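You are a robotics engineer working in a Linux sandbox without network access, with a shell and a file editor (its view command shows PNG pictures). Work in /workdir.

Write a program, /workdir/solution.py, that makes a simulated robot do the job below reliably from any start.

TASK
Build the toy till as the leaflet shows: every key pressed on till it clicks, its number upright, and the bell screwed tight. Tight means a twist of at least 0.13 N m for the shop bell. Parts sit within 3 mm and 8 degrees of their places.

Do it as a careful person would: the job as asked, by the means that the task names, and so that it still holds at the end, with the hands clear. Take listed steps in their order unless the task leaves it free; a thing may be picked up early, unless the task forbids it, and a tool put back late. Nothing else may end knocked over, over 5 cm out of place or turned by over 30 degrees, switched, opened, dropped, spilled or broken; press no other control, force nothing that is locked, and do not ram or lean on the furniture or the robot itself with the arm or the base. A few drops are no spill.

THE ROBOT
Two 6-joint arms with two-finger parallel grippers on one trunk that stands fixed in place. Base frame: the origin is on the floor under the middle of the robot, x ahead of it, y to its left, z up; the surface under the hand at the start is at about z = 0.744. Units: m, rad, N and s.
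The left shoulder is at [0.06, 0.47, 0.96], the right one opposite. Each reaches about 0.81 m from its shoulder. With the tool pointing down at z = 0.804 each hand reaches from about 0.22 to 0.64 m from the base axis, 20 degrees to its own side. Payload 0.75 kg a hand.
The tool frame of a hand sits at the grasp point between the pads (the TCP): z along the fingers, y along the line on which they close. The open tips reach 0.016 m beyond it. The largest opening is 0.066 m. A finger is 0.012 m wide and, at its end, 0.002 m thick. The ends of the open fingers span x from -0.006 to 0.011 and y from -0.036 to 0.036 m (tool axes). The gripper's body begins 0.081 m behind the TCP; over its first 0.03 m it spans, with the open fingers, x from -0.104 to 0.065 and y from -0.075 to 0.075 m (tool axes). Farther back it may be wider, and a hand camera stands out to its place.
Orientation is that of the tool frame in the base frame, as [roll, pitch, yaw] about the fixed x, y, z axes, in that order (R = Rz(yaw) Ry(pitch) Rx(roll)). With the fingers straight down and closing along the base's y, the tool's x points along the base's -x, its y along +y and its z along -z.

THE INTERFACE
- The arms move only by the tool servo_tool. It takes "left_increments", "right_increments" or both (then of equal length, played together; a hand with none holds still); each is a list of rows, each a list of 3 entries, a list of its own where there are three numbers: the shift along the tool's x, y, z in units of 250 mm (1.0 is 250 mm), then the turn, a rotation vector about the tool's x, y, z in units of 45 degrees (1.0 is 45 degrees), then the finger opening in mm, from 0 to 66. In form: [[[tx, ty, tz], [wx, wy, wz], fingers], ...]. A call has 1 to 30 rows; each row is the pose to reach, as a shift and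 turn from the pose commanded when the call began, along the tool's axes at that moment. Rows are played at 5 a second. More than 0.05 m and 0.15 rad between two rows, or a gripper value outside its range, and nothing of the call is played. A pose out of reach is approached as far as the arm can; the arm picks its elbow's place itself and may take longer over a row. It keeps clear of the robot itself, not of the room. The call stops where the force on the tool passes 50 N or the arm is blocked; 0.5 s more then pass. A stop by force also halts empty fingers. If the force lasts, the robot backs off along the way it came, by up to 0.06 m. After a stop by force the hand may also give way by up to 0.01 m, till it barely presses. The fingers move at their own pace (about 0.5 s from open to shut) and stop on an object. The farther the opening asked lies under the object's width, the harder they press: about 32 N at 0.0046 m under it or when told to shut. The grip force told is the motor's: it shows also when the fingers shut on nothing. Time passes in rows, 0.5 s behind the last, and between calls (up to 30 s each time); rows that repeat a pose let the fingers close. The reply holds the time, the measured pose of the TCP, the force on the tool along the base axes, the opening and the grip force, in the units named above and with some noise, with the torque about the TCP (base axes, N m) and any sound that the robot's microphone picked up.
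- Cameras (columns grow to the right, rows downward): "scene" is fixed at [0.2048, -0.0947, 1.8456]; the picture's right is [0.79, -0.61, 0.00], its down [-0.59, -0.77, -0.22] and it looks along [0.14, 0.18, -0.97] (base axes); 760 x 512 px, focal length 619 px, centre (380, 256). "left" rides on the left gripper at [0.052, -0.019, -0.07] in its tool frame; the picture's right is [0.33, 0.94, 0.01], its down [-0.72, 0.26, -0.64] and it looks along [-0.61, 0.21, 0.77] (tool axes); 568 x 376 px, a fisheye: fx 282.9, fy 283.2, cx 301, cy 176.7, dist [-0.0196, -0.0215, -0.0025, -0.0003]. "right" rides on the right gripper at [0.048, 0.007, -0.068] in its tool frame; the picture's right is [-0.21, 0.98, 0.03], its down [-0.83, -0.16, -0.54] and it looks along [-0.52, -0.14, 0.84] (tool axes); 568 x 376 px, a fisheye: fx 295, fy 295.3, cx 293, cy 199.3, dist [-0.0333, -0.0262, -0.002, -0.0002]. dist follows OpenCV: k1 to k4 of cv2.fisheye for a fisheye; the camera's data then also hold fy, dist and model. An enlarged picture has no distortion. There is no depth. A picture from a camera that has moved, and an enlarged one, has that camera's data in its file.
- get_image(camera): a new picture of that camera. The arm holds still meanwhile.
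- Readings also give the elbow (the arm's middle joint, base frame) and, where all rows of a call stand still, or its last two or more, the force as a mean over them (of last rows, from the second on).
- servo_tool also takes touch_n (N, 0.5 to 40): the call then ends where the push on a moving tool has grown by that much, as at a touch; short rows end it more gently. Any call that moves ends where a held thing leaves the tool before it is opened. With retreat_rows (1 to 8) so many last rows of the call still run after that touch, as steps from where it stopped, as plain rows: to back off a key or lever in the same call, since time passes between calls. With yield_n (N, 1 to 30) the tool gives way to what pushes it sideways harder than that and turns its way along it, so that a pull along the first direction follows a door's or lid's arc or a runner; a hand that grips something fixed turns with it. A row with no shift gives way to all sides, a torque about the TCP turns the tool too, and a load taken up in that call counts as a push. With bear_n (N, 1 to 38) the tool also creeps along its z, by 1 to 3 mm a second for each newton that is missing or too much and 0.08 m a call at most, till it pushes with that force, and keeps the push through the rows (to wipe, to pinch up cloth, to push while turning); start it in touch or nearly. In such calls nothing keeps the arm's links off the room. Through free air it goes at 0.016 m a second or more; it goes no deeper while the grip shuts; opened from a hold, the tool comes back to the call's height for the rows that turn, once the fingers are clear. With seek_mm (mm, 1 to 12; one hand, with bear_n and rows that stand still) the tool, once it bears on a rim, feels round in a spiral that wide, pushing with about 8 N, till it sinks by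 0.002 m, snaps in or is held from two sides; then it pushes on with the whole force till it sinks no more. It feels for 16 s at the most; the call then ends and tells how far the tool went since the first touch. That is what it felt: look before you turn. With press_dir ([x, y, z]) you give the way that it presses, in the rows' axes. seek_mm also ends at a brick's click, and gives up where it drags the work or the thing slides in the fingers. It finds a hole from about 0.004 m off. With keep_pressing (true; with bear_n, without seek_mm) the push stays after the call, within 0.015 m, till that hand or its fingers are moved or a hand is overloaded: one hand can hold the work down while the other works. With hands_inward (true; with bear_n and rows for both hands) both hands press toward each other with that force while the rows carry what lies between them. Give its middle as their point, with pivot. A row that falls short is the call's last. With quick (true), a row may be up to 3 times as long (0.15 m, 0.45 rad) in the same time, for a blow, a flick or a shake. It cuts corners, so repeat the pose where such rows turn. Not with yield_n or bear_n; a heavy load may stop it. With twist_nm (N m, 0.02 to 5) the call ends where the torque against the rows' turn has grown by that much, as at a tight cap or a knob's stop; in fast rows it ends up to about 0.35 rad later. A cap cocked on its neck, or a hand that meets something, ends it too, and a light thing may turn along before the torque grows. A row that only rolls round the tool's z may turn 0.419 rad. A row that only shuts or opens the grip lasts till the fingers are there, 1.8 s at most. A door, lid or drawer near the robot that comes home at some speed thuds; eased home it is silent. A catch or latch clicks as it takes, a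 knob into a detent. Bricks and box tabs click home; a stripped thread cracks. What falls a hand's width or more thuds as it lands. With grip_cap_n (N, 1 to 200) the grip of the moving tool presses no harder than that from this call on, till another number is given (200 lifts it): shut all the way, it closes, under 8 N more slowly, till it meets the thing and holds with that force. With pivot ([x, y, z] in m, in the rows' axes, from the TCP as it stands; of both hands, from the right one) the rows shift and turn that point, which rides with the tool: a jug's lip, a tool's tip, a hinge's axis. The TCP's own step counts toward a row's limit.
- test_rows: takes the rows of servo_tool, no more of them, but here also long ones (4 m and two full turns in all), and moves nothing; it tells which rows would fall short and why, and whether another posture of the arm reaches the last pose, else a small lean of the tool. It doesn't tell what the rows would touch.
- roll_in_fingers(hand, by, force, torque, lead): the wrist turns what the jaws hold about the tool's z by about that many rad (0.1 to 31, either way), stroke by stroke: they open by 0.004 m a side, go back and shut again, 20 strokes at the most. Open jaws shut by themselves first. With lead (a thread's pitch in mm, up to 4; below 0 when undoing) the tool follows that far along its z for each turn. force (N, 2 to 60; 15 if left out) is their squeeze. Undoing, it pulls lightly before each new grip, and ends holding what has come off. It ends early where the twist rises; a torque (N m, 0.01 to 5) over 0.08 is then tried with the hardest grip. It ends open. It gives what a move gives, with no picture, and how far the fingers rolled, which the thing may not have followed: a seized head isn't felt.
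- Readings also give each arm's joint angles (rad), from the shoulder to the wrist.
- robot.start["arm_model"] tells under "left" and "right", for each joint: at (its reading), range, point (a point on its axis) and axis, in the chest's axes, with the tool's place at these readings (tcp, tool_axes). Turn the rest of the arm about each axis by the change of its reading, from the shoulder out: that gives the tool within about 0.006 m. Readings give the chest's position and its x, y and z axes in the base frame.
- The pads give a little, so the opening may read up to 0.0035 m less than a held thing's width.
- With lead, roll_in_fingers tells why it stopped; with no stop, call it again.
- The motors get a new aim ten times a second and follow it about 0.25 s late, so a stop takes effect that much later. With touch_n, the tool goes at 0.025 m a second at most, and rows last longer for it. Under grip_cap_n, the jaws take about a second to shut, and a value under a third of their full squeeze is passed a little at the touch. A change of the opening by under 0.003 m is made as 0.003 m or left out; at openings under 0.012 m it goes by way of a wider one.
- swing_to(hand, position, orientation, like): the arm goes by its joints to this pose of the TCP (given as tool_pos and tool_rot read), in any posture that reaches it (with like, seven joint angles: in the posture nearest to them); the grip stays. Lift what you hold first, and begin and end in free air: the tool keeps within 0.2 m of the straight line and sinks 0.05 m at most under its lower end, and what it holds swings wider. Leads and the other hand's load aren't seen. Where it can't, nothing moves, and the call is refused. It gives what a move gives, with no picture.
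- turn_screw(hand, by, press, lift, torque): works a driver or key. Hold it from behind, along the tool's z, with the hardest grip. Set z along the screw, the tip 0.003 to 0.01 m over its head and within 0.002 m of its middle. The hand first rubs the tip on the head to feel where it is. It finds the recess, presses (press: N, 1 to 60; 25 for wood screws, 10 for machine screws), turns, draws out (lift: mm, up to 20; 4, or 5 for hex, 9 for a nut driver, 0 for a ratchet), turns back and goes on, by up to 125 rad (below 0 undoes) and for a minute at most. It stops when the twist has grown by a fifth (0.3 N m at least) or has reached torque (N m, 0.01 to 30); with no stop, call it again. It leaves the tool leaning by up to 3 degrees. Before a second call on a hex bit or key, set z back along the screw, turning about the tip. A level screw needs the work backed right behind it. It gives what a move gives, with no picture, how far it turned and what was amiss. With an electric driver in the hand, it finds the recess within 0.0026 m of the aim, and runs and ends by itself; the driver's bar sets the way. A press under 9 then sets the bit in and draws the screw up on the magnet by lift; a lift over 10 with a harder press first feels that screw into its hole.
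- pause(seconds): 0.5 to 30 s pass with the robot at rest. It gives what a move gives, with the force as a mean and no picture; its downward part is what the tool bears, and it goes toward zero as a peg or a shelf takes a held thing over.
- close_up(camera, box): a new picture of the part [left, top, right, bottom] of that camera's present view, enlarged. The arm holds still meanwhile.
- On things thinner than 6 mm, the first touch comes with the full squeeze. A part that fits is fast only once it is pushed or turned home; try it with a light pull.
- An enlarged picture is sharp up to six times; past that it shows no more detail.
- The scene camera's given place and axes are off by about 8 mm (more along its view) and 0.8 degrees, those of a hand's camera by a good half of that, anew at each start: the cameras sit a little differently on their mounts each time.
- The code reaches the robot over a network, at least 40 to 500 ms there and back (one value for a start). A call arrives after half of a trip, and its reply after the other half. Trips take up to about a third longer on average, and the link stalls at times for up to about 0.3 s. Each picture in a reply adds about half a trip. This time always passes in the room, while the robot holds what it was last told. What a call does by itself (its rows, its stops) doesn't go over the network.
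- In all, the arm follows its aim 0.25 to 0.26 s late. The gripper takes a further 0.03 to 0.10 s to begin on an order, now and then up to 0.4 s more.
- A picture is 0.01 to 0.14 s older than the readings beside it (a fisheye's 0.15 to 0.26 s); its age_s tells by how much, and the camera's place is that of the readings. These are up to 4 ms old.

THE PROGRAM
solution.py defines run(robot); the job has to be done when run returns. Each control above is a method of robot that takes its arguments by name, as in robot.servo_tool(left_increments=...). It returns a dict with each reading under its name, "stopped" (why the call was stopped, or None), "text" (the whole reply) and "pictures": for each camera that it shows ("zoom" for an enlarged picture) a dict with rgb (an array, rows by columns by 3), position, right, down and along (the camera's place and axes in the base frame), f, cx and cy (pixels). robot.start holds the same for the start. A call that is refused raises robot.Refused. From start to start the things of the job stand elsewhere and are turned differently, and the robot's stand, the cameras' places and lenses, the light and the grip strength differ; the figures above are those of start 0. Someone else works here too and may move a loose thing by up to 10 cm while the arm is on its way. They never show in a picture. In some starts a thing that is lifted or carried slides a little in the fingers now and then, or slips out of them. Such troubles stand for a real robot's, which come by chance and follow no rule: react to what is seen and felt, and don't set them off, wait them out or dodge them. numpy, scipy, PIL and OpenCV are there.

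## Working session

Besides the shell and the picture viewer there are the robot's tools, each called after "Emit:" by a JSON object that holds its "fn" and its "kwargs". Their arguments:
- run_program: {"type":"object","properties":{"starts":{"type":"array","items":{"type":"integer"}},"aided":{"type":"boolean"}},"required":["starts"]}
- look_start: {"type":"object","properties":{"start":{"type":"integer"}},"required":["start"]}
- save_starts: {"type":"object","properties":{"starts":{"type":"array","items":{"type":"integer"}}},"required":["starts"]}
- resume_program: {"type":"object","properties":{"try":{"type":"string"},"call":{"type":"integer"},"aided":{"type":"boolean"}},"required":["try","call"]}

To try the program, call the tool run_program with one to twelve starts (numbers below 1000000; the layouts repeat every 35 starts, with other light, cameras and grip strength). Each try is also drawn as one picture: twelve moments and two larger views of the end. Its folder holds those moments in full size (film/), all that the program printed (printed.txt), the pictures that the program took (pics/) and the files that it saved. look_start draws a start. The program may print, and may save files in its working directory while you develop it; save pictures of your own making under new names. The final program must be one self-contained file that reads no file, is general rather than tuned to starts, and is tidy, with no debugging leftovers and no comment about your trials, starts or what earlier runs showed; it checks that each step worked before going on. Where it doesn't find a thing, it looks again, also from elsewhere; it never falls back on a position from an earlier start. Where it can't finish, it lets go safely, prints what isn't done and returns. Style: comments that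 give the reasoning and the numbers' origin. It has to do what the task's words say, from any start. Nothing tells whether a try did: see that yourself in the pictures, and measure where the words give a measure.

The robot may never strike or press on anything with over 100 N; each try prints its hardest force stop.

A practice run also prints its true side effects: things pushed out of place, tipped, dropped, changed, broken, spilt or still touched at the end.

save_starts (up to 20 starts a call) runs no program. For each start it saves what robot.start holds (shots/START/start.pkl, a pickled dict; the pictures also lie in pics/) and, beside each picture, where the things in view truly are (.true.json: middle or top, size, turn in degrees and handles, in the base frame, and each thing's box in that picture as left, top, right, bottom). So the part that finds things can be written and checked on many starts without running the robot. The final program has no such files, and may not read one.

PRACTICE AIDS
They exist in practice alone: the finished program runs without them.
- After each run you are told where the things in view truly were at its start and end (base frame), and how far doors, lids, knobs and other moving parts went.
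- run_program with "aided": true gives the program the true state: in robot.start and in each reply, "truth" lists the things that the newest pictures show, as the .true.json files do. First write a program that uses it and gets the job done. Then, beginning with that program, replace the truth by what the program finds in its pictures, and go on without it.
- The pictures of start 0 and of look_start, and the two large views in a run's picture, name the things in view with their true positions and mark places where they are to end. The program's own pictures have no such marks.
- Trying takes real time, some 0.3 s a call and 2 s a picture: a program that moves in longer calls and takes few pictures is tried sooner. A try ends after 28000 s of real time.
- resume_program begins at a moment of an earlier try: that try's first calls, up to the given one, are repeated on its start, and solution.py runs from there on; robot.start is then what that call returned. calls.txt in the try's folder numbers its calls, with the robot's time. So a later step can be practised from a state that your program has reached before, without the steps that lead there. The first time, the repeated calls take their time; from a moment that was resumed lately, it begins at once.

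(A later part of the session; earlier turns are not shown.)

Emit:
{"fn": "run_program", "kwargs": {"starts": [559,560,561,562,563,564,565,593]}}

```text
start 559: the program ran to its end; ended at 1532 s after 944 calls; force stops 0; side effects: none; picture: runs/081_start559/film.png
truly, at the start (base frame, m): till body middle [0.5, 0.023, 0.777], turned -83.0 degrees; cash insert middle [0.563, 0.293, 0.757], turned -27.0 degrees; display post middle [0.364, -0.015, 0.772], turned 43.0 degrees; price display middle [0.548, -0.277, 0.76], turned 173.0 degrees; paper roll middle [0.286, -0.096, 0.756], turned 134.0 degrees; gold play coin middle [0.351, -0.265, 0.76], turned 98.0 degrees; silver play coin middle [0.339, -0.178, 0.758], turned 98.0 degrees; brown play coin middle [0.345, -0.223, 0.757], turned 94.0 degrees; number five key middle [0.346, 0.274, 0.748], turned 163.0 degrees; number seven key middle [0.325, 0.114, 0.748], turned -9.0 degrees; number two key middle [0.361, 0.493, 0.748], turned -28.0 degrees; number nine key middle [0.433, 0.191, 0.748], turned 59.0 degrees; number one key middle [0.319, 0.192, 0.748], turned 125.0 degrees; number zero key middle [0.425, 0.322, 0.748], turned 16.0 degrees; number eight key middle [0.323, 0.343, 0.748], turned 94.0 degrees; number three key middle [0.479, 0.542, 0.748], turned 11.0 degrees
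truly, at the end (base frame, m): till body middle [0.369, 0.006, 0.777], turned -170.0 degrees; cash insert middle [0.364, 0.038, 0.762], turned -170.0 degrees; display post middle [0.422, -0.042, 0.819], turned 10.0 degrees; price display middle [0.423, -0.042, 0.857], turned -170.0 degrees; paper roll middle [0.304, -0.054, 0.806], turned -170.0 degrees; gold play coin middle [0.296, -0.003, 0.803], turned -171.0 degrees; silver play coin middle [0.289, 0.025, 0.801], turned -170.0 degrees; brown play coin middle [0.285, 0.052, 0.8], turned -170.0 degrees; number five key middle [0.41, 0.033, 0.795], turned -170.0 degrees; number seven key middle [0.448, 0.006, 0.795], turned -170.0 degrees; number two key middle [0.404, 0.067, 0.795], turned -171.0 degrees; number nine key middle [0.382, -0.005, 0.795], turned -170.0 degrees; number one key middle [0.437, 0.072, 0.795], turned -171.0 degrees; number zero key middle [0.336, 0.055, 0.795], turned -170.0 degrees; number eight key middle [0.415, 0.0, 0.795], turned -170.0 degrees; number three key middle [0.371, 0.061, 0.795], turned -171.0 degrees
the left arm was stopped: stopped in row 6 (left hand): the held thing left the tool; the commanded pose is now the measured one
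bell: tightened with 0.29 N m
The till is built.

start 560: the program ran to its end; ended at 1399 s after 1014 calls; force stops 0; side effects: none; picture: runs/081_start560/film.png
truly, at the start (base frame, m): till body middle [0.477, -0.036, 0.783], turned -96.0 degrees; cash insert middle [0.574, 0.24, 0.761], turned 91.0 degrees; display post middle [0.369, -0.244, 0.777], turned -176.0 degrees; price display middle [0.609, -0.28, 0.764], turned 108.0 degrees; paper roll middle [0.424, -0.354, 0.76], turned -29.0 degrees; gold play coin middle [0.287, -0.262, 0.765], turned 78.0 degrees; silver play coin middle [0.306, -0.171, 0.763], turned 78.0 degrees; brown play coin middle [0.296, -0.217, 0.761], turned 78.0 degrees; number five key middle [0.258, 0.12, 0.752], turned -4.0 degrees; number seven key middle [0.455, 0.439, 0.752], turned -7.0 degrees; number two key middle [0.307, -0.091, 0.752], turned -172.0 degrees; number nine key middle [0.463, 0.124, 0.752], turned 106.0 degrees; number one key middle [0.343, 0.463, 0.752], turned -174.0 degrees; number zero key middle [0.267, 0.08, 0.752], turned 30.0 degrees; number eight key middle [0.536, 0.121, 0.752], turned -18.0 degrees; number three key middle [0.327, 0.374, 0.752], turned -28.0 degrees
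truly, at the end (base frame, m): till body middle [0.373, 0.012, 0.783], turned -166.0 degrees; cash insert middle [0.365, 0.047, 0.767], turned -167.0 degrees; display post middle [0.433, -0.035, 0.828], turned -166.0 degrees; price display middle [0.432, -0.035, 0.868], turned -166.0 degrees; paper roll middle [0.311, -0.056, 0.814], turned 14.0 degrees; gold play coin middle [0.293, -0.003, 0.811], turned -167.0 degrees; silver play coin middle [0.286, 0.026, 0.809], turned -167.0 degrees; brown play coin middle [0.281, 0.055, 0.807], turned -166.0 degrees; number five key middle [0.414, 0.045, 0.802], turned -166.0 degrees; number seven key middle [0.457, 0.019, 0.802], turned -167.0 degrees; number two key middle [0.405, 0.08, 0.802], turned -166.0 degrees; number nine key middle [0.387, 0.002, 0.802], turned -166.0 degrees; number one key middle [0.44, 0.088, 0.802], turned -167.0 degrees; number zero key middle [0.334, 0.062, 0.802], turned -166.0 degrees; number eight key middle [0.422, 0.01, 0.802], turned -166.0 degrees; number three key middle [0.371, 0.071, 0.802], turned -166.0 degrees
bell: tightened with 0.22 N m
The till is built.

start 561: the program ran to its end; ended at 1521 s after 955 calls; force stops 0; side effects: none; picture: runs/081_start561/film.png
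truly, at the start (base frame, m): till body middle [0.565, 0.109, 0.775], turned -170.0 degrees; cash insert middle [0.584, 0.412, 0.753], turned -159.0 degrees; display post middle [0.339, -0.085, 0.769], turned 96.0 degrees; price display middle [0.528, -0.362, 0.756], turned 131.0 degrees; paper roll middle [0.327, -0.015, 0.751], turned 154.0 degrees; gold play coin middle [0.437, -0.165, 0.757], turned 94.0 degrees; silver play coin middle [0.444, -0.262, 0.755], turned 92.0 degrees; brown play coin middle [0.441, -0.214, 0.752], turned 94.0 degrees; number five key middle [0.402, 0.358, 0.743], turned 97.0 degrees; number seven key middle [0.387, 0.532, 0.743], turned 54.0 degrees; number two key middle [0.37, 0.008, 0.743], turned -155.0 degrees; number nine key middle [0.309, 0.097, 0.743], turned 161.0 degrees; number one key middle [0.331, 0.175, 0.743], turned 84.0 degrees; number zero key middle [0.423, 0.449, 0.743], turned 77.0 degrees; number eight key middle [0.303, 0.474, 0.743], turned 105.0 degrees; number three key middle [0.467, 0.293, 0.743], turned -143.0 degrees
truly, at the end (base frame, m): till body middle [0.42, -0.001, 0.775], turned -165.0 degrees; cash insert middle [0.411, 0.034, 0.759], turned -165.0 degrees; display post middle [0.484, -0.048, 0.822], turned -75.0 degrees; price display middle [0.484, -0.048, 0.863], turned -165.0 degrees; paper roll middle [0.356, -0.074, 0.807], turned 15.0 degrees; gold play coin middle [0.337, -0.019, 0.804], turned -165.0 degrees; silver play coin middle [0.331, 0.012, 0.802], turned -165.0 degrees; brown play coin middle [0.323, 0.042, 0.8], turned -165.0 degrees; number five key middle [0.462, 0.034, 0.795], turned -165.0 degrees; number seven key middle [0.507, 0.007, 0.795], turned -165.0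 degrees; number two key middle [0.452, 0.07, 0.795], turned -165.0 degrees; number nine key middle [0.435, -0.012, 0.795], turned -165.0 degrees; number one key middle [0.488, 0.079, 0.795], turned -165.0 degrees; number zero key middle [0.378, 0.05, 0.795], turned -165.0 degrees; number eight key middle [0.471, -0.002, 0.795], turned -165.0 degrees; number three key middle [0.416, 0.06, 0.795], turned -165.0 degrees
bell: tightened with 0.24 N m
The till is built.

start 562: the program ran to its end; ended at 1301 s after 1021 calls; force stops 0; side effects: none; picture: runs/081_start562/film.png
truly, at the start (base frame, m): till body middle [0.563, -0.127, 0.779], turned -86.0 degrees; cash insert middle [0.504, 0.263, 0.758], turned 102.0 degrees; display post middle [0.415, -0.239, 0.773], turned -122.0 degrees; price display middle [0.717, -0.39, 0.761], turned 54.0 degrees; paper roll middle [0.335, -0.489, 0.757], turned -114.0 degrees; gold play coin middle [0.394, -0.377, 0.761], turned 116.0 degrees; silver play coin middle [0.434, -0.461, 0.76], turned -64.0 degrees; brown play coin middle [0.415, -0.42, 0.758], turned 115.0 degrees; number five key middle [0.298, -0.195, 0.748], turned 163.0 degrees; number seven key middle [0.356, 0.227, 0.748], turned 23.0 degrees; number two key middle [0.386, 0.062, 0.748], turned -111.0 degrees; number nine key middle [0.311, 0.299, 0.748], turned -142.0 degrees; number one key middle [0.289, 0.243, 0.748], turned -20.0 degrees; number zero key middle [0.259, 0.148, 0.748], turned -103.0 degrees; number eight key middle [0.5, 0.038, 0.748], turned -32.0 degrees; number three key middle [0.575, 0.026, 0.748], turned 3.0 degrees
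truly, at the end (base frame, m): till body middle [0.369, -0.006, 0.779], turned -166.0 degrees; cash insert middle [0.362, 0.028, 0.764], turned -166.0 degrees; display post middle [0.429, -0.053, 0.824], turned 14.0 degrees; price display middle [0.429, -0.052, 0.863], turned -166.0 degrees; paper roll middle [0.306, -0.075, 0.81], turned 14.0 degrees; gold play coin middle [0.292, -0.021, 0.807], turned 13.0 degrees; silver play coin middle [0.285, 0.008, 0.805], turned -166.0 degrees; brown play coin middle [0.278, 0.036, 0.803], turned 14.0 degrees; number five key middle [0.41, 0.026, 0.798], turned -166.0 degrees; number seven key middle [0.453, 0.0, 0.798], turned -167.0 degrees; number two key middle [0.401, 0.06, 0.798], turned -167.0 degrees; number nine key middle [0.384, -0.017, 0.798], turned -167.0 degrees; number one key middle [0.436, 0.069, 0.798], turned -166.0 degrees; number zero key middle [0.33, 0.043, 0.798], turned -166.0 degrees; number eight key middle [0.418, -0.009, 0.798], turned -166.0 degrees; number three key middle [0.367, 0.052, 0.798], turned -166.0 degrees
bell: tightened with 0.21 N m
The till is built.

start 563: the program ran to its end; ended at 1718 s after 1125 calls; force stops 0; side effects: none; picture: runs/081_start563/film.png
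truly, at the start (base frame, m): till body middle [0.505, -0.094, 0.786], turned 174.0 degrees; cash insert middle [0.537, 0.28, 0.762], turned 3.0 degrees; display post middle [0.52, -0.525, 0.78], turned -148.0 degrees; price display middle [0.473, -0.431, 0.766], turned -23.0 degrees; paper roll middle [0.256, -0.153, 0.761], turned 152.0 degrees; gold play coin middle [0.265, -0.504, 0.766], turned 84.0 degrees; silver play coin middle [0.274, -0.403, 0.764], turned 85.0 degrees; brown play coin middle [0.27, -0.455, 0.762], turned -96.0 degrees; number five key middle [0.264, 0.102, 0.752], turned -89.0 degrees; number seven key middle [0.343, 0.079, 0.752], turned 64.0 degrees; number two key middle [0.39, 0.202, 0.752], turned 112.0 degrees; number nine key middle [0.334, 0.239, 0.752], turned -32.0 degrees; number one key middle [0.394, 0.037, 0.752], turned -90.0 degrees; number zero key middle [0.454, 0.046, 0.752], turned -166.0 degrees; number eight key middle [0.396, 0.332, 0.752], turned 23.0 degrees; number three key middle [0.402, 0.092, 0.752], turned 28.0 degrees
truly, at the end (base frame, m): till body middle [0.384, 0.008, 0.786], turned -167.0 degrees; cash insert middle [0.375, 0.045, 0.769], turned -167.0 degrees; display post middle [0.449, -0.043, 0.835], turned -167.0 degrees; price display middle [0.449, -0.043, 0.878], turned -167.0 degrees; paper roll middle [0.314, -0.066, 0.819], turned 13.0 degrees; gold play coin middle [0.299, -0.007, 0.816], turned 13.0 degrees; silver play coin middle [0.292, 0.025, 0.814], turned -167.0 degrees; brown play coin middle [0.283, 0.056, 0.812], turned 13.0 degrees; number five key middle [0.429, 0.043, 0.806], turned -167.0 degrees; number seven key middle [0.475, 0.014, 0.806], turned -166.0 degrees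; number two key middle [0.42, 0.081, 0.806], turned -167.0 degrees; number nine key middle [0.4, -0.004, 0.806], turned -167.0 degrees; number one key middle [0.458, 0.09, 0.806], turned -167.0 degrees; number zero key middle [0.342, 0.063, 0.806], turned -167.0 degrees; number eight key middle [0.438, 0.005, 0.806], turned -167.0 degrees; number three key middle [0.382, 0.072, 0.806], turned -167.0 degrees
the fingers shut to 0.0 mm on the key 6
bell: tightened with 0.22 N m
The till is built.

start 564: the program ran to its end; ended at 1943 s after 1162 calls; force stops 0; side effects: none; picture: runs/081_start564/film.png
truly, at the start (base frame, m): till body middle [0.564, -0.039, 0.778], turned 164.0 degrees; cash insert middle [0.587, 0.266, 0.756], turned -179.0 degrees; display post middle [0.653, -0.263, 0.772], turned -56.0 degrees; price display middle [0.365, -0.101, 0.759], turned -147.0 degrees; paper roll middle [0.592, -0.379, 0.755], turned 14.0 degrees; gold play coin middle [0.348, -0.289, 0.76], turned 122.0 degrees; silver play coin middle [0.398, -0.37, 0.758], turned 123.0 degrees; brown play coin middle [0.374, -0.33, 0.756], turned -57.0 degrees; number five key middle [0.406, 0.148, 0.746], turned 79.0 degrees; number seven key middle [0.63, 0.12, 0.746], turned 8.0 degrees; number two key middle [0.407, 0.321, 0.746], turned -28.0 degrees; number nine key middle [0.29, 0.031, 0.746], turned 111.0 degrees; number one key middle [0.467, 0.105, 0.746], turned -82.0 degrees; number zero key middle [0.354, 0.128, 0.746], turned 137.0 degrees; number eight key middle [0.398, 0.225, 0.746], turned 13.0 degrees; number three key middle [0.388, 0.27, 0.746], turned -32.0 degrees
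truly, at the end (base frame, m): till body middle [0.394, -0.02, 0.778], turned -165.0 degrees; cash insert middle [0.386, 0.014, 0.762], turned -165.0 degrees; display post middle [0.457, -0.067, 0.824], turned -75.0 degrees; price display middle [0.456, -0.067, 0.864], turned -165.0 degrees; paper roll middle [0.332, -0.092, 0.809], turned 15.0 degrees; gold play coin middle [0.314, -0.038, 0.806], turned 14.0 degrees; silver play coin middle [0.308, -0.009, 0.804], turned 15.0 degrees; brown play coin middle [0.3, 0.021, 0.802], turned -165.0 degrees; number five key middle [0.435, 0.014, 0.797], turned -165.0 degrees; number seven key middle [0.48, -0.012, 0.797], turned -165.0 degrees; number two key middle [0.426, 0.049, 0.797], turned -165.0 degrees; number nine key middle [0.41, -0.031, 0.797], turned -165.0 degrees; number one key middle [0.461, 0.058, 0.797], turned -165.0 degrees; number zero key middle [0.353, 0.029, 0.797], turned -164.0 degrees; number eight key middle [0.445, -0.021, 0.797], turned -165.0 degrees; number three key middle [0.391, 0.039, 0.797], turned -165.0 degrees
something lies where the key 5 was to be set down
bell: tightened with 0.22 N m
The till is built.

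start 565: the program ran to its end; ended at 1344 s after 1000 calls; force stops 0; side effects: none; picture: runs/081_start565/film.png
truly, at the start (base frame, m): till body middle [0.562, 0.036, 0.785], turned -48.0 degrees; cash insert middle [0.567, 0.351, 0.764], turned -80.0 degrees; display post middle [0.576, -0.25, 0.779], turned -151.0 degrees; price display middle [0.442, -0.053, 0.767], turned 107.0 degrees; paper roll middle [0.723, -0.319, 0.763], turned -23.0 degrees; gold play coin middle [0.352, -0.28, 0.768], turned 100.0 degrees; silver play coin middle [0.336, -0.192, 0.766], turned 100.0 degrees; brown play coin middle [0.344, -0.237, 0.764], turned 100.0 degrees; number five key middle [0.331, 0.083, 0.755], turned 76.0 degrees; number seven key middle [0.315, 0.469, 0.755], turned -173.0 degrees; number two key middle [0.37, -0.072, 0.755], turned -180.0 degrees; number nine key middle [0.31, 0.05, 0.755], turned 118.0 degrees; number one key middle [0.312, 0.308, 0.755], turned -173.0 degrees; number zero key middle [0.374, 0.177, 0.755], turned -171.0 degrees; number eight key middle [0.458, 0.33, 0.755], turned 70.0 degrees; number three key middle [0.544, 0.216, 0.755], turned 61.0 degrees
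truly, at the end (base frame, m): till body middle [0.402, 0.006, 0.785], turned -168.0 degrees; cash insert middle [0.396, 0.038, 0.77], turned -168.0 degrees; display post middle [0.459, -0.04, 0.828], turned -168.0 degrees; price display middle [0.459, -0.04, 0.866], turned -167.0 degrees; paper roll middle [0.342, -0.058, 0.814], turned 12.0 degrees; gold play coin middle [0.328, -0.007, 0.812], turned -168.0 degrees; silver play coin middle [0.322, 0.021, 0.81], turned -168.0 degrees; brown play coin middle [0.316, 0.049, 0.808], turned -168.0 degrees; number five key middle [0.443, 0.036, 0.803], turned -168.0 degrees; number seven key middle [0.484, 0.01, 0.803], turned -168.0 degrees; number two key middle [0.435, 0.069, 0.803], turned -168.0 degrees; number nine key middle [0.416, -0.005, 0.803], turned -167.0 degrees; number one key middle [0.469, 0.077, 0.803], turned -167.0 degrees; number zero key middle [0.366, 0.054, 0.803], turned -168.0 degrees; number eight key middle [0.45, 0.002, 0.803], turned -168.0 degrees; number three key middle [0.402, 0.062, 0.803], turned -168.0 degrees
bell: tightened with 0.23 N m
The till is built.

start 593: the program ran to its end; ended at 1598 s after 901 calls; force stops 0; side effects: none; picture: runs/081_start593/film.png
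truly, at the start (base frame, m): till body middle [0.466, 0.087, 0.777], turned 94.0 degrees; cash insert middle [0.522, 0.347, 0.756], turned -93.0 degrees; display post middle [0.613, -0.192, 0.771], turned -172.0 degrees; price display middle [0.254, -0.227, 0.759], turned -162.0 degrees; paper roll middle [0.329, -0.349, 0.755], turned 147.0 degrees; gold play coin middle [0.344, -0.163, 0.76], turned 81.0 degrees; silver play coin middle [0.332, -0.25, 0.758], turned 82.0 degrees; brown play coin middle [0.338, -0.208, 0.756], turned 82.0 degrees; number five key middle [0.728, 0.328, 0.747], turned -77.0 degrees; number seven key middle [0.244, 0.439, 0.747], turned 145.0 degrees; number two key middle [0.341, 0.13, 0.747], turned -12.0 degrees; number nine key middle [0.573, 0.222, 0.747], turned 109.0 degrees; number one key middle [0.231, 0.172, 0.747], turned -5.0 degrees; number zero key middle [0.374, 0.238, 0.747], turned 133.0 degrees; number eight key middle [0.246, 0.491, 0.747], turned -64.0 degrees; number three key middle [0.422, 0.323, 0.747], turned -95.0 degrees
truly, at the end (base frame, m): till body middle [0.36, 0.044, 0.777], turned -166.0 degrees; cash insert middle [0.352, 0.077, 0.762], turned -166.0 degrees; display post middle [0.417, 0.0, 0.819], turned -166.0 degrees; price display middle [0.418, 0.0, 0.857], turned -166.0 degrees; paper roll middle [0.3, -0.021, 0.806], turned 14.0 degrees; gold play coin middle [0.284, 0.03, 0.803], turned -167.0 degrees; silver play coin middle [0.28, 0.057, 0.801], turned -166.0 degrees; brown play coin middle [0.272, 0.085, 0.8], turned -167.0 degrees; number five key middle [0.399, 0.075, 0.794], turned -166.0 degrees; number seven key middle [0.44, 0.05, 0.794], turned -167.0 degrees; number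 two key middle [0.39, 0.108, 0.794], turned -166.0 degrees; number nine key middle [0.374, 0.034, 0.794], turned -166.0 degrees; number one key middle [0.423, 0.116, 0.794], turned -166.0 degrees; number zero key middle [0.323, 0.092, 0.794], turned -166.0 degrees; number eight key middle [0.407, 0.042, 0.794], turned -165.0 degrees; number three key middle [0.358, 0.1, 0.794], turned -166.0 degrees
bell: tightened with 0.20 N m
The till is built.
```

```bash
cd /workdir && cat dev/ends.py; python3 dev/ends.py 081_
```

```text
import sys,glob,cv2,numpy as np
ims=[]
for d in sorted(glob.glob(f'/workdir/runs/{sys.argv[1]}*')):
    f=sorted(glob.glob(d+'/film/*.png'))[-1]; im=cv2.imread(f)
    h=cv2.cvtColor(im,cv2.COLOR_BGR2HSV); red=((h[...,0]<6)|(h[...,0]>172))&(h[...,1]>150)&(h[...,2]>70)
    s=cv2.blur(np.float32(red),(70,70)); y,x=np.unravel_index(s.argmax(),s.shape)
    c=cv2.getRectSubPix(im,(190,190),(float(x)-8,float(y)-12)); c=cv2.resize(c,(400,400),interpolation=cv2.INTER_CUBIC)
    cv2.putText(c,d.split('/')[-1],(4,16),0,0.55,(0,255,255),1); ims.append(c)
while len(ims)%4: ims.append(ims[0]*0)
cv2.imwrite('/tmp/a.png',np.vstack([np.hstack(ims[i:i+4]) for i in range(0,len(ims),4)]))
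```

View /tmp/a.png

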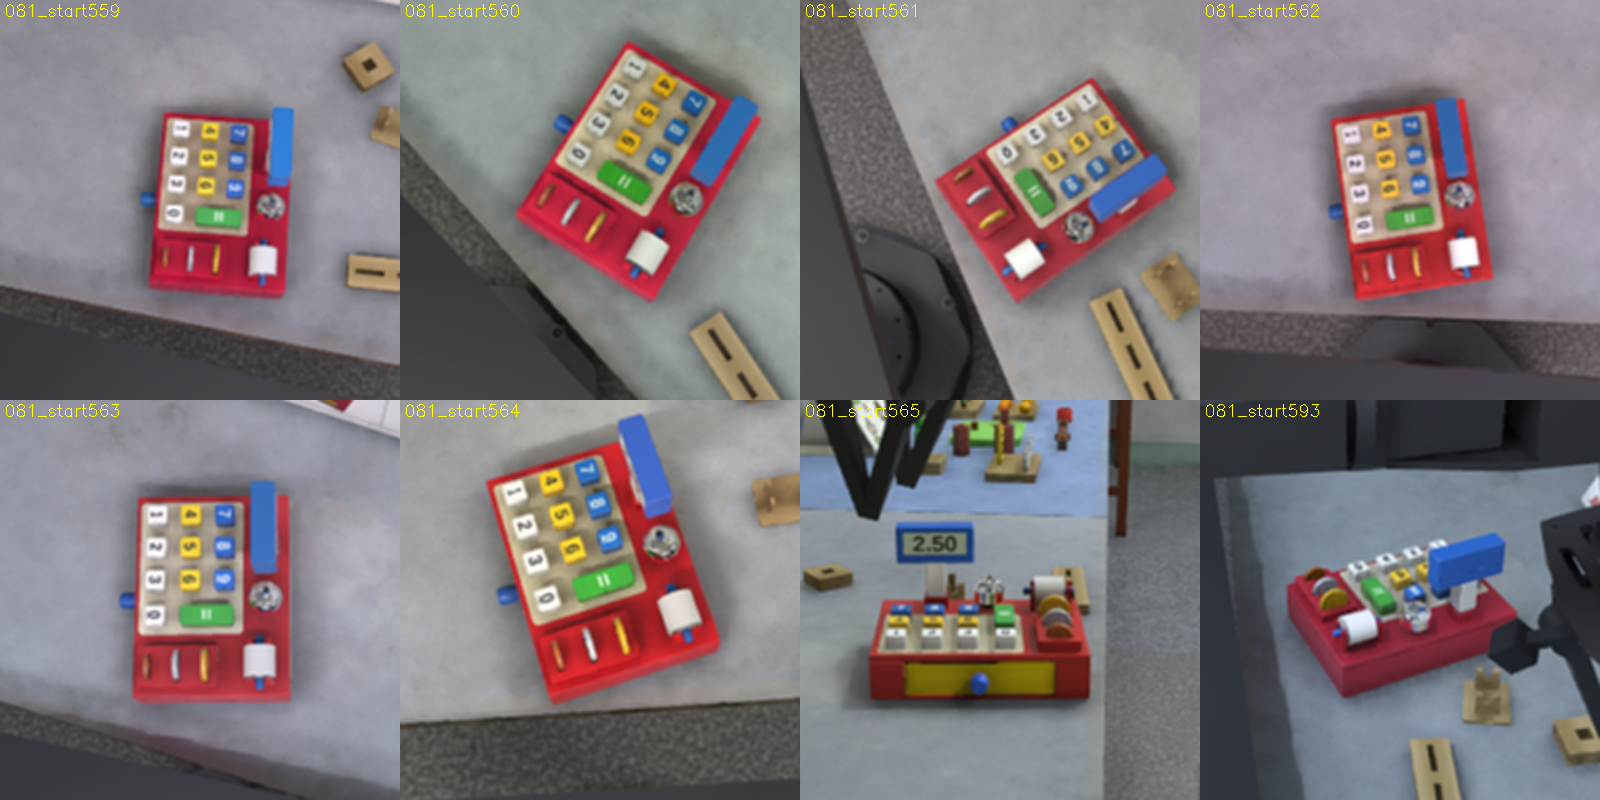

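Emit:
{"fn": "run_program", "kwargs": {"starts": [566,567,568,569,570,571,572,573]}}

```text
start 566: the program ran to its end; ended at 1888 s after 1106 calls; force stops 0; side effects: none; picture: runs/082_start566/film.png
truly, at the start (base frame, m): till body middle [0.531, -0.026, 0.784], turned -101.0 degrees; cash insert middle [0.48, 0.3, 0.76], turned 79.0 degrees; display post middle [0.393, -0.022, 0.777], turned 171.0 degrees; price display middle [0.455, -0.372, 0.763], turned -150.0 degrees; paper roll middle [0.271, -0.238, 0.759], turned -160.0 degrees; gold play coin middle [0.388, -0.291, 0.764], turned -121.0 degrees; silver play coin middle [0.341, -0.379, 0.762], turned 62.0 degrees; brown play coin middle [0.364, -0.336, 0.76], turned 64.0 degrees; number five key middle [0.363, 0.343, 0.75], turned 10.0 degrees; number seven key middle [0.634, 0.213, 0.75], turned -93.0 degrees; number two key middle [0.342, 0.198, 0.75], turned 34.0 degrees; number nine key middle [0.31, 0.131, 0.75], turned 102.0 degrees; number one key middle [0.285, 0.324, 0.75], turned -118.0 degrees; number zero key middle [0.346, 0.007, 0.75], turned -123.0 degrees; number eight key middle [0.337, 0.522, 0.75], turned -149.0 degrees; number three key middle [0.512, 0.149, 0.75], turned -161.0 degrees
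truly, at the end (base frame, m): till body middle [0.371, -0.007, 0.784], turned -167.0 degrees; cash insert middle [0.363, 0.029, 0.766], turned -167.0 degrees; display post middle [0.436, -0.058, 0.832], turned 103.0 degrees; price display middle [0.436, -0.058, 0.875], turned -167.0 degrees; paper roll middle [0.304, -0.081, 0.817], turned -167.0 degrees; gold play coin middle [0.288, -0.023, 0.814], turned 13.0 degrees; silver play coin middle [0.28, 0.008, 0.812], turned -167.0 degrees; brown play coin middle [0.273, 0.04, 0.809], turned -167.0 degrees; number five key middle [0.416, 0.027, 0.804], turned -167.0 degrees; number seven key middle [0.463, -0.002, 0.804], turned -167.0 degrees; number two key middle [0.407, 0.065, 0.804], turned -167.0 degrees; number nine key middle [0.387, -0.019, 0.804], turned -167.0 degrees; number one key middle [0.445, 0.074, 0.804], turned -167.0 degrees; number zero key middle [0.33, 0.047, 0.804], turned -167.0 degrees; number eight key middle [0.425, -0.01, 0.804], turned -167.0 degrees; number three key middle [0.37, 0.056, 0.804], turned -167.0 degrees
bell: tightened with 0.22 N m
The till is built.

start 567: the program ran to its end; ended at 1268 s after 906 calls; force stops 0; side effects: none; picture: runs/082_start567/film.png
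truly, at the start (base frame, m): till body middle [0.498, 0.041, 0.778], turned 178.0 degrees; cash insert middle [0.578, 0.44, 0.755], turned -87.0 degrees; display post middle [0.432, -0.214, 0.772], turned -69.0 degrees; price display middle [0.585, -0.302, 0.758], turned 103.0 degrees; paper roll middle [0.483, -0.267, 0.753], turned 7.0 degrees; gold play coin middle [0.292, -0.255, 0.759], turned -113.0 degrees; silver play coin middle [0.332, -0.162, 0.757], turned 70.0 degrees; brown play coin middle [0.312, -0.21, 0.754], turned 67.0 degrees; number five key middle [0.63, 0.179, 0.744], turned 75.0 degrees; number seven key middle [0.427, 0.371, 0.744], turned 149.0 degrees; number two key middle [0.315, 0.417, 0.744], turned -77.0 degrees; number nine key middle [0.346, 0.189, 0.744], turned -68.0 degrees; number one key middle [0.298, 0.145, 0.744], turned 126.0 degrees; number zero key middle [0.321, 0.365, 0.744], turned -115.0 degrees; number eight key middle [0.342, 0.293, 0.744], turned 17.0 degrees; number three key middle [0.426, 0.496, 0.744], turned -35.0 degrees
truly, at the end (base frame, m): till body middle [0.417, 0.02, 0.778], turned -166.0 degrees; cash insert middle [0.408, 0.057, 0.761], turned -166.0 degrees; display post middle [0.483, -0.03, 0.827], turned -75.0 degrees; price display middle [0.483, -0.03, 0.87], turned -165.0 degrees; paper roll middle [0.35, -0.055, 0.812], turned 15.0 degrees; gold play coin middle [0.332, 0.003, 0.809], turned 14.0 degrees; silver play coin middle [0.323, 0.034, 0.806], turned -166.0 degrees; brown play coin middle [0.315, 0.065, 0.804], turned -166.0 degrees; number five key middle [0.461, 0.056, 0.799], turned -166.0 degrees; number seven key middle [0.508, 0.028, 0.799], turned -166.0 degrees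; number two key middle [0.451, 0.094, 0.799], turned -166.0 degrees; number nine key middle [0.433, 0.009, 0.799], turned -166.0 degrees; number one key middle [0.489, 0.103, 0.799], turned -166.0 degrees; number zero key middle [0.374, 0.074, 0.799], turned -166.0 degrees; number eight key middle [0.471, 0.018, 0.799], turned -166.0 degrees; number three key middle [0.414, 0.084, 0.799], turned -166.0 degrees
bell: tightened with 0.29 N m
The till is built.

start 568: the program ran to its end; ended at 1779 s after 1168 calls; force stops 0; side effects: none; picture: runs/082_start568/film.png
truly, at the start (base frame, m): till body middle [0.598, -0.096, 0.783], turned -69.0 degrees; cash insert middle [0.577, 0.301, 0.76], turned -165.0 degrees; display post middle [0.38, -0.157, 0.777], turned 24.0 degrees; price display middle [0.328, -0.277, 0.763], turned 108.0 degrees; paper roll middle [0.612, -0.407, 0.758], turned 0.0 degrees; gold play coin middle [0.42, -0.418, 0.764], turned -76.0 degrees; silver play coin middle [0.395, -0.32, 0.762], turned -76.0 degrees; brown play coin middle [0.408, -0.37, 0.76], turned 104.0 degrees; number five key middle [0.308, 0.069, 0.75], turned 85.0 degrees; number seven key middle [0.466, 0.205, 0.75], turned -82.0 degrees; number two key middle [0.428, 0.007, 0.75], turned -4.0 degrees; number nine key middle [0.322, 0.167, 0.75], turned -89.0 degrees; number one key middle [0.394, 0.069, 0.75], turned 62.0 degrees; number zero key middle [0.46, 0.312, 0.75], turned 95.0 degrees; number eight key middle [0.478, 0.099, 0.75], turned -157.0 degrees; number three key middle [0.437, -0.074, 0.75], turned 16.0 degrees
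truly, at the end (base frame, m): till body middle [0.413, -0.023, 0.783], turned -150.0 degrees; cash insert middle [0.395, 0.01, 0.766], turned -150.0 degrees; display post middle [0.49, -0.053, 0.832], turned -60.0 degrees; price display middle [0.491, -0.053, 0.875], turned -150.0 degrees; paper roll middle [0.368, -0.114, 0.817], turned 30.0 degrees; gold play coin middle [0.336, -0.063, 0.814], turned 30.0 degrees; silver play coin middle [0.322, -0.034, 0.811], turned -149.0 degrees; brown play coin middle [0.305, -0.006, 0.809], turned -150.0 degrees; number five key middle [0.446, 0.024, 0.803], turned -150.0 degrees; number seven key middle [0.499, 0.01, 0.803], turned -149.0 degrees; number two key middle [0.427, 0.057, 0.803], turned -150.0 degrees; number nine key middle [0.432, -0.029, 0.803], turned -150.0 degrees; number one key middle [0.46, 0.077, 0.803], turned -150.0 degrees; number zero key middle [0.358, 0.017, 0.803], turned -149.0 degrees; number eight key middle [0.465, -0.01, 0.803], turned -150.0 degrees; number three key middle [0.393, 0.038, 0.803], turned -150.0 degrees
bell: tightened with 0.24 N m
The till is built.

start 569: the program ran to its end; ended at 1715 s after 1149 calls; force stops 0; side effects: none; picture: runs/082_start569/film.png
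truly, at the start (base frame, m): till body middle [0.515, -0.025, 0.787], turned -77.0 degrees; cash insert middle [0.552, 0.22, 0.764], turned -134.0 degrees; display post middle [0.704, -0.167, 0.781], turned -95.0 degrees; price display middle [0.382, -0.33, 0.767], turned -68.0 degrees; paper roll middle [0.56, -0.491, 0.763], turned -84.0 degrees; gold play coin middle [0.448, -0.229, 0.768], turned 103.0 degrees; silver play coin middle [0.47, -0.321, 0.766], turned 103.0 degrees; brown play coin middle [0.459, -0.276, 0.764], turned 103.0 degrees; number five key middle [0.308, 0.219, 0.755], turned -26.0 degrees; number seven key middle [0.368, 0.327, 0.755], turned 50.0 degrees; number two key middle [0.385, 0.281, 0.755], turned -103.0 degrees; number nine key middle [0.338, 0.066, 0.755], turned -158.0 degrees; number one key middle [0.291, 0.357, 0.755], turned 6.0 degrees; number zero key middle [0.331, 0.127, 0.755], turned 173.0 degrees; number eight key middle [0.567, 0.43, 0.755], turned 167.0 degrees; number three key middle [0.369, -0.017, 0.755], turned -149.0 degrees
truly, at the end (base frame, m): till body middle [0.416, 0.001, 0.787], turned -165.0 degrees; cash insert middle [0.408, 0.036, 0.77], turned -165.0 degrees; display post middle [0.478, -0.046, 0.832], turned -75.0 degrees; price display middle [0.478, -0.045, 0.872], turned -165.0 degrees; paper roll middle [0.354, -0.069, 0.818], turned 15.0 degrees; gold play coin middle [0.338, -0.016, 0.815], turned 14.0 degrees; silver play coin middle [0.329, 0.013, 0.813], turned -165.0 degrees; brown play coin middle [0.321, 0.042, 0.811], turned -165.0 degrees; number five key middle [0.457, 0.035, 0.805], turned -165.0 degrees; number seven key middle [0.502, 0.009, 0.805], turned -165.0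 degrees; number two key middle [0.448, 0.07, 0.805], turned -165.0 degrees; number nine key middle [0.431, -0.01, 0.805], turned -165.0 degrees; number one key middle [0.483, 0.079, 0.805], turned -165.0 degrees; number zero key middle [0.376, 0.051, 0.805], turned -165.0 degrees; number eight key middle [0.467, -0.001, 0.805], turned -165.0 degrees; number three key middle [0.413, 0.06, 0.805], turned -165.0 degrees
bell: tightened with 0.20 N m
The till is built.

start 570: the program ran to its end; ended at 1529 s after 999 calls; force stops 0; side effects: none; picture: runs/082_start570/film.png
truly, at the start (base frame, m): till body middle [0.503, -0.028, 0.782], turned -98.0 degrees; cash insert middle [0.561, 0.382, 0.759], turned 179.0 degrees; display post middle [0.562, -0.427, 0.775], turned 77.0 degrees; price display middle [0.547, -0.326, 0.762], turned -90.0 degrees; paper roll middle [0.363, -0.199, 0.758], turned 59.0 degrees; gold play coin middle [0.447, -0.408, 0.763], turned 109.0 degrees; silver play coin middle [0.416, -0.317, 0.761], turned 109.0 degrees; brown play coin middle [0.432, -0.363, 0.759], turned 109.0 degrees; number five key middle [0.371, 0.174, 0.749], turned -80.0 degrees; number seven key middle [0.294, 0.268, 0.749], turned 107.0 degrees; number two key middle [0.3, 0.039, 0.749], turned -156.0 degrees; number nine key middle [0.351, -0.01, 0.749], turned -160.0 degrees; number one key middle [0.308, 0.425, 0.749], turned 26.0 degrees; number zero key middle [0.323, 0.138, 0.749], turned 89.0 degrees; number eight key middle [0.658, 0.085, 0.749], turned -166.0 degrees; number three key middle [0.339, -0.083, 0.749], turned -151.0 degrees
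truly, at the end (base frame, m): till body middle [0.392, -0.005, 0.782], turned -166.0 degrees; cash insert middle [0.384, 0.03, 0.765], turned -166.0 degrees; display post middle [0.455, -0.053, 0.828], turned 104.0 degrees; price display middle [0.455, -0.053, 0.869], turned -166.0 degrees; paper roll middle [0.328, -0.077, 0.813], turned 14.0 degrees; gold play coin middle [0.312, -0.021, 0.81], turned 14.0 degrees; silver play coin middle [0.304, 0.009, 0.808], turned -166.0 degrees; brown play coin middle [0.296, 0.039, 0.806], turned 14.0 degrees; number five key middle [0.435, 0.029, 0.801], turned -166.0 degrees; number seven key middle [0.48, 0.002, 0.801], turned -166.0 degrees; number two key middle [0.425, 0.065, 0.801], turned -166.0 degrees; number nine key middle [0.408, -0.016, 0.801], turned -166.0 degrees; number one key middle [0.462, 0.074, 0.801], turned -165.0 degrees; number zero key middle [0.351, 0.047, 0.802], turned -166.0 degrees; number eight key middle [0.444, -0.007, 0.801], turned -166.0 degrees; number three key middle [0.389, 0.056, 0.801], turned -165.0 degrees
the till is not seen where it was
bell: tightened with 0.24 N m
The till is built.

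start 571: the program ran to its end; ended at 1415 s after 1042 calls; force stops 0; side effects: none; picture: runs/082_start571/film.png
truly, at the start (base frame, m): till body middle [0.498, 0.026, 0.778], turned 22.0 degrees; cash insert middle [0.441, 0.324, 0.755], turned -77.0 degrees; display post middle [0.517, -0.231, 0.772], turned -7.0 degrees; price display middle [0.355, -0.379, 0.758], turned 136.0 degrees; paper roll middle [0.298, -0.048, 0.754], turned -12.0 degrees; gold play coin middle [0.387, -0.283, 0.759], turned -68.0 degrees; silver play coin middle [0.35, -0.192, 0.757], turned -68.0 degrees; brown play coin middle [0.369, -0.239, 0.755], turned 112.0 degrees; number five key middle [0.292, 0.423, 0.745], turned 35.0 degrees; number seven key middle [0.412, 0.131, 0.745], turned -90.0 degrees; number two key middle [0.425, 0.509, 0.745], turned 9.0 degrees; number nine key middle [0.344, 0.36, 0.745], turned -64.0 degrees; number one key middle [0.302, 0.213, 0.745], turned -46.0 degrees; number zero key middle [0.364, 0.109, 0.745], turned -14.0 degrees; number eight key middle [0.287, 0.011, 0.745], turned 152.0 degrees; number three key middle [0.494, 0.463, 0.745], turned 102.0 degrees
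truly, at the end (base frame, m): till body middle [0.382, 0.028, 0.778], turned -165.0 degrees; cash insert middle [0.373, 0.064, 0.762], turned -165.0 degrees; display post middle [0.446, -0.02, 0.826], turned 15.0 degrees; price display middle [0.446, -0.021, 0.868], turned -165.0 degrees; paper roll middle [0.317, -0.046, 0.811], turned -165.0 degrees; gold play coin middle [0.301, 0.01, 0.808], turned 14.0 degrees; silver play coin middle [0.29, 0.04, 0.806], turned 15.0 degrees; brown play coin middle [0.283, 0.071, 0.804], turned -166.0 degrees; number five key middle [0.424, 0.063, 0.798], turned -165.0 degrees; number seven key middle [0.471, 0.036, 0.798], turned -165.0 degrees; number two key middle [0.415, 0.099, 0.798], turned -165.0 degrees; number nine key middle [0.398, 0.017, 0.798], turned -165.0 degrees; number one key middle [0.451, 0.109, 0.798], turned -165.0 degrees; number zero key middle [0.34, 0.08, 0.798], turned -165.0 degrees; number eight key middle [0.434, 0.026, 0.798], turned -165.0 degrees; number three key middle [0.378, 0.09, 0.798], turned -165.0 degrees
the till is not seen where it was
bell: tightened with 0.29 N m
The till is built.

start 572: the program ran to its end; ended at 2282 s after 1271 calls; force stops 0; side effects: none; picture: runs/082_start572/film.png
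truly, at the start (base frame, m): till body middle [0.493, -0.055, 0.784], turned -97.0 degrees; cash insert middle [0.433, 0.225, 0.761], turned -175.0 degrees; display post middle [0.229, -0.197, 0.778], turned 17.0 degrees; price display middle [0.541, -0.34, 0.764], turned 121.0 degrees; paper roll middle [0.248, 0.033, 0.76], turned -176.0 degrees; gold play coin middle [0.309, -0.261, 0.765], turned 83.0 degrees; silver play coin middle [0.297, -0.359, 0.763], turned 83.0 degrees; brown play coin middle [0.303, -0.311, 0.761], turned -94.0 degrees; number five key middle [0.344, 0.081, 0.751], turned 13.0 degrees; number seven key middle [0.569, 0.233, 0.751], turned -13.0 degrees; number two key middle [0.334, -0.072, 0.751], turned -170.0 degrees; number nine key middle [0.605, 0.307, 0.751], turned -159.0 degrees; number one key middle [0.238, -0.025, 0.751], turned -144.0 degrees; number zero key middle [0.229, -0.101, 0.751], turned 171.0 degrees; number eight key middle [0.338, 0.36, 0.751], turned -91.0 degrees; number three key middle [0.418, 0.108, 0.751], turned -32.0 degrees
truly, at the end (base frame, m): till body middle [0.374, 0.019, 0.784], turned -168.0 degrees; cash insert middle [0.367, 0.055, 0.767], turned -168.0 degrees; display post middle [0.437, -0.032, 0.832], turned -78.0 degrees; price display middle [0.437, -0.032, 0.874], turned -168.0 degrees; paper roll middle [0.305, -0.053, 0.817], turned 12.0 degrees; gold play coin middle [0.292, 0.005, 0.814], turned 12.0 degrees; silver play coin middle [0.285, 0.036, 0.812], turned -168.0 degrees; brown play coin middle [0.277, 0.066, 0.81], turned 12.0 degrees; number five key middle [0.419, 0.053, 0.804], turned -168.0 degrees; number seven key middle [0.464, 0.023, 0.804], turned -168.0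 degrees; number two key middle [0.411, 0.09, 0.804], turned -168.0 degrees; number nine key middle [0.39, 0.007, 0.804], turned -168.0 degrees; number one key middle [0.448, 0.098, 0.804], turned -168.0 degrees; number zero key middle [0.334, 0.073, 0.804], turned -168.0 degrees; number eight key middle [0.427, 0.015, 0.804], turned -168.0 degrees; number three key middle [0.373, 0.082, 0.804], turned -168.0 degrees
bell: tightened with 0.31 N m
the key total is not seen in its seat
The till is built.

start 573: the program ran to its end; ended at 1377 s after 996 calls; force stops 0; side effects: none; picture: runs/082_start573/film.png
truly, at the start (base frame, m): till body middle [0.532, -0.012, 0.776], turned 98.0 degrees; cash insert middle [0.557, 0.322, 0.752], turned -65.0 degrees; display post middle [0.619, -0.271, 0.769], turned -12.0 degrees; price display middle [0.38, -0.153, 0.756], turned -38.0 degrees; paper roll middle [0.351, -0.017, 0.751], turned 26.0 degrees; gold play coin middle [0.331, -0.272, 0.756], turned 93.0 degrees; silver play coin middle [0.336, -0.373, 0.754], turned 93.0 degrees; brown play coin middle [0.334, -0.324, 0.752], turned 93.0 degrees; number five key middle [0.259, 0.219, 0.742], turned -158.0 degrees; number seven key middle [0.57, 0.166, 0.742], turned -130.0 degrees; number two key middle [0.306, 0.062, 0.742], turned 40.0 degrees; number nine key middle [0.401, 0.348, 0.742], turned 16.0 degrees; number one key middle [0.254, 0.376, 0.742], turned 138.0 degrees; number zero key middle [0.424, 0.223, 0.742], turned -72.0 degrees; number eight key middle [0.293, 0.242, 0.742], turned 93.0 degrees; number three key middle [0.353, 0.286, 0.742], turned -94.0 degrees
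truly, at the end (base frame, m): till body middle [0.374, 0.019, 0.776], turned -165.0 degrees; cash insert middle [0.365, 0.055, 0.759], turned -165.0 degrees; display post middle [0.44, -0.03, 0.824], turned 15.0 degrees; price display middle [0.44, -0.03, 0.867], turned -165.0 degrees; paper roll middle [0.307, -0.056, 0.809], turned -165.0 degrees; gold play coin middle [0.291, 0.002, 0.806], turned -166.0 degrees; silver play coin middle [0.282, 0.032, 0.804], turned -166.0 degrees; brown play coin middle [0.273, 0.063, 0.802], turned -165.0 degrees; number five key middle [0.417, 0.055, 0.796], turned -165.0 degrees; number seven key middle [0.465, 0.028, 0.796], turned -165.0 degrees; number two key middle [0.408, 0.092, 0.796], turned -165.0 degrees; number nine key middle [0.39, 0.008, 0.796], turned -165.0 degrees; number one key middle [0.445, 0.102, 0.796], turned -165.0 degrees; number zero key middle [0.331, 0.072, 0.796], turned -165.0 degrees; number eight key middle [0.427, 0.018, 0.796], turned -165.0 degrees; number three key middle [0.37, 0.082, 0.796], turned -165.0 degrees
the fingers shut to 0.0 mm on the key 4
bell: tightened with 0.21 N m
The till is built.
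```

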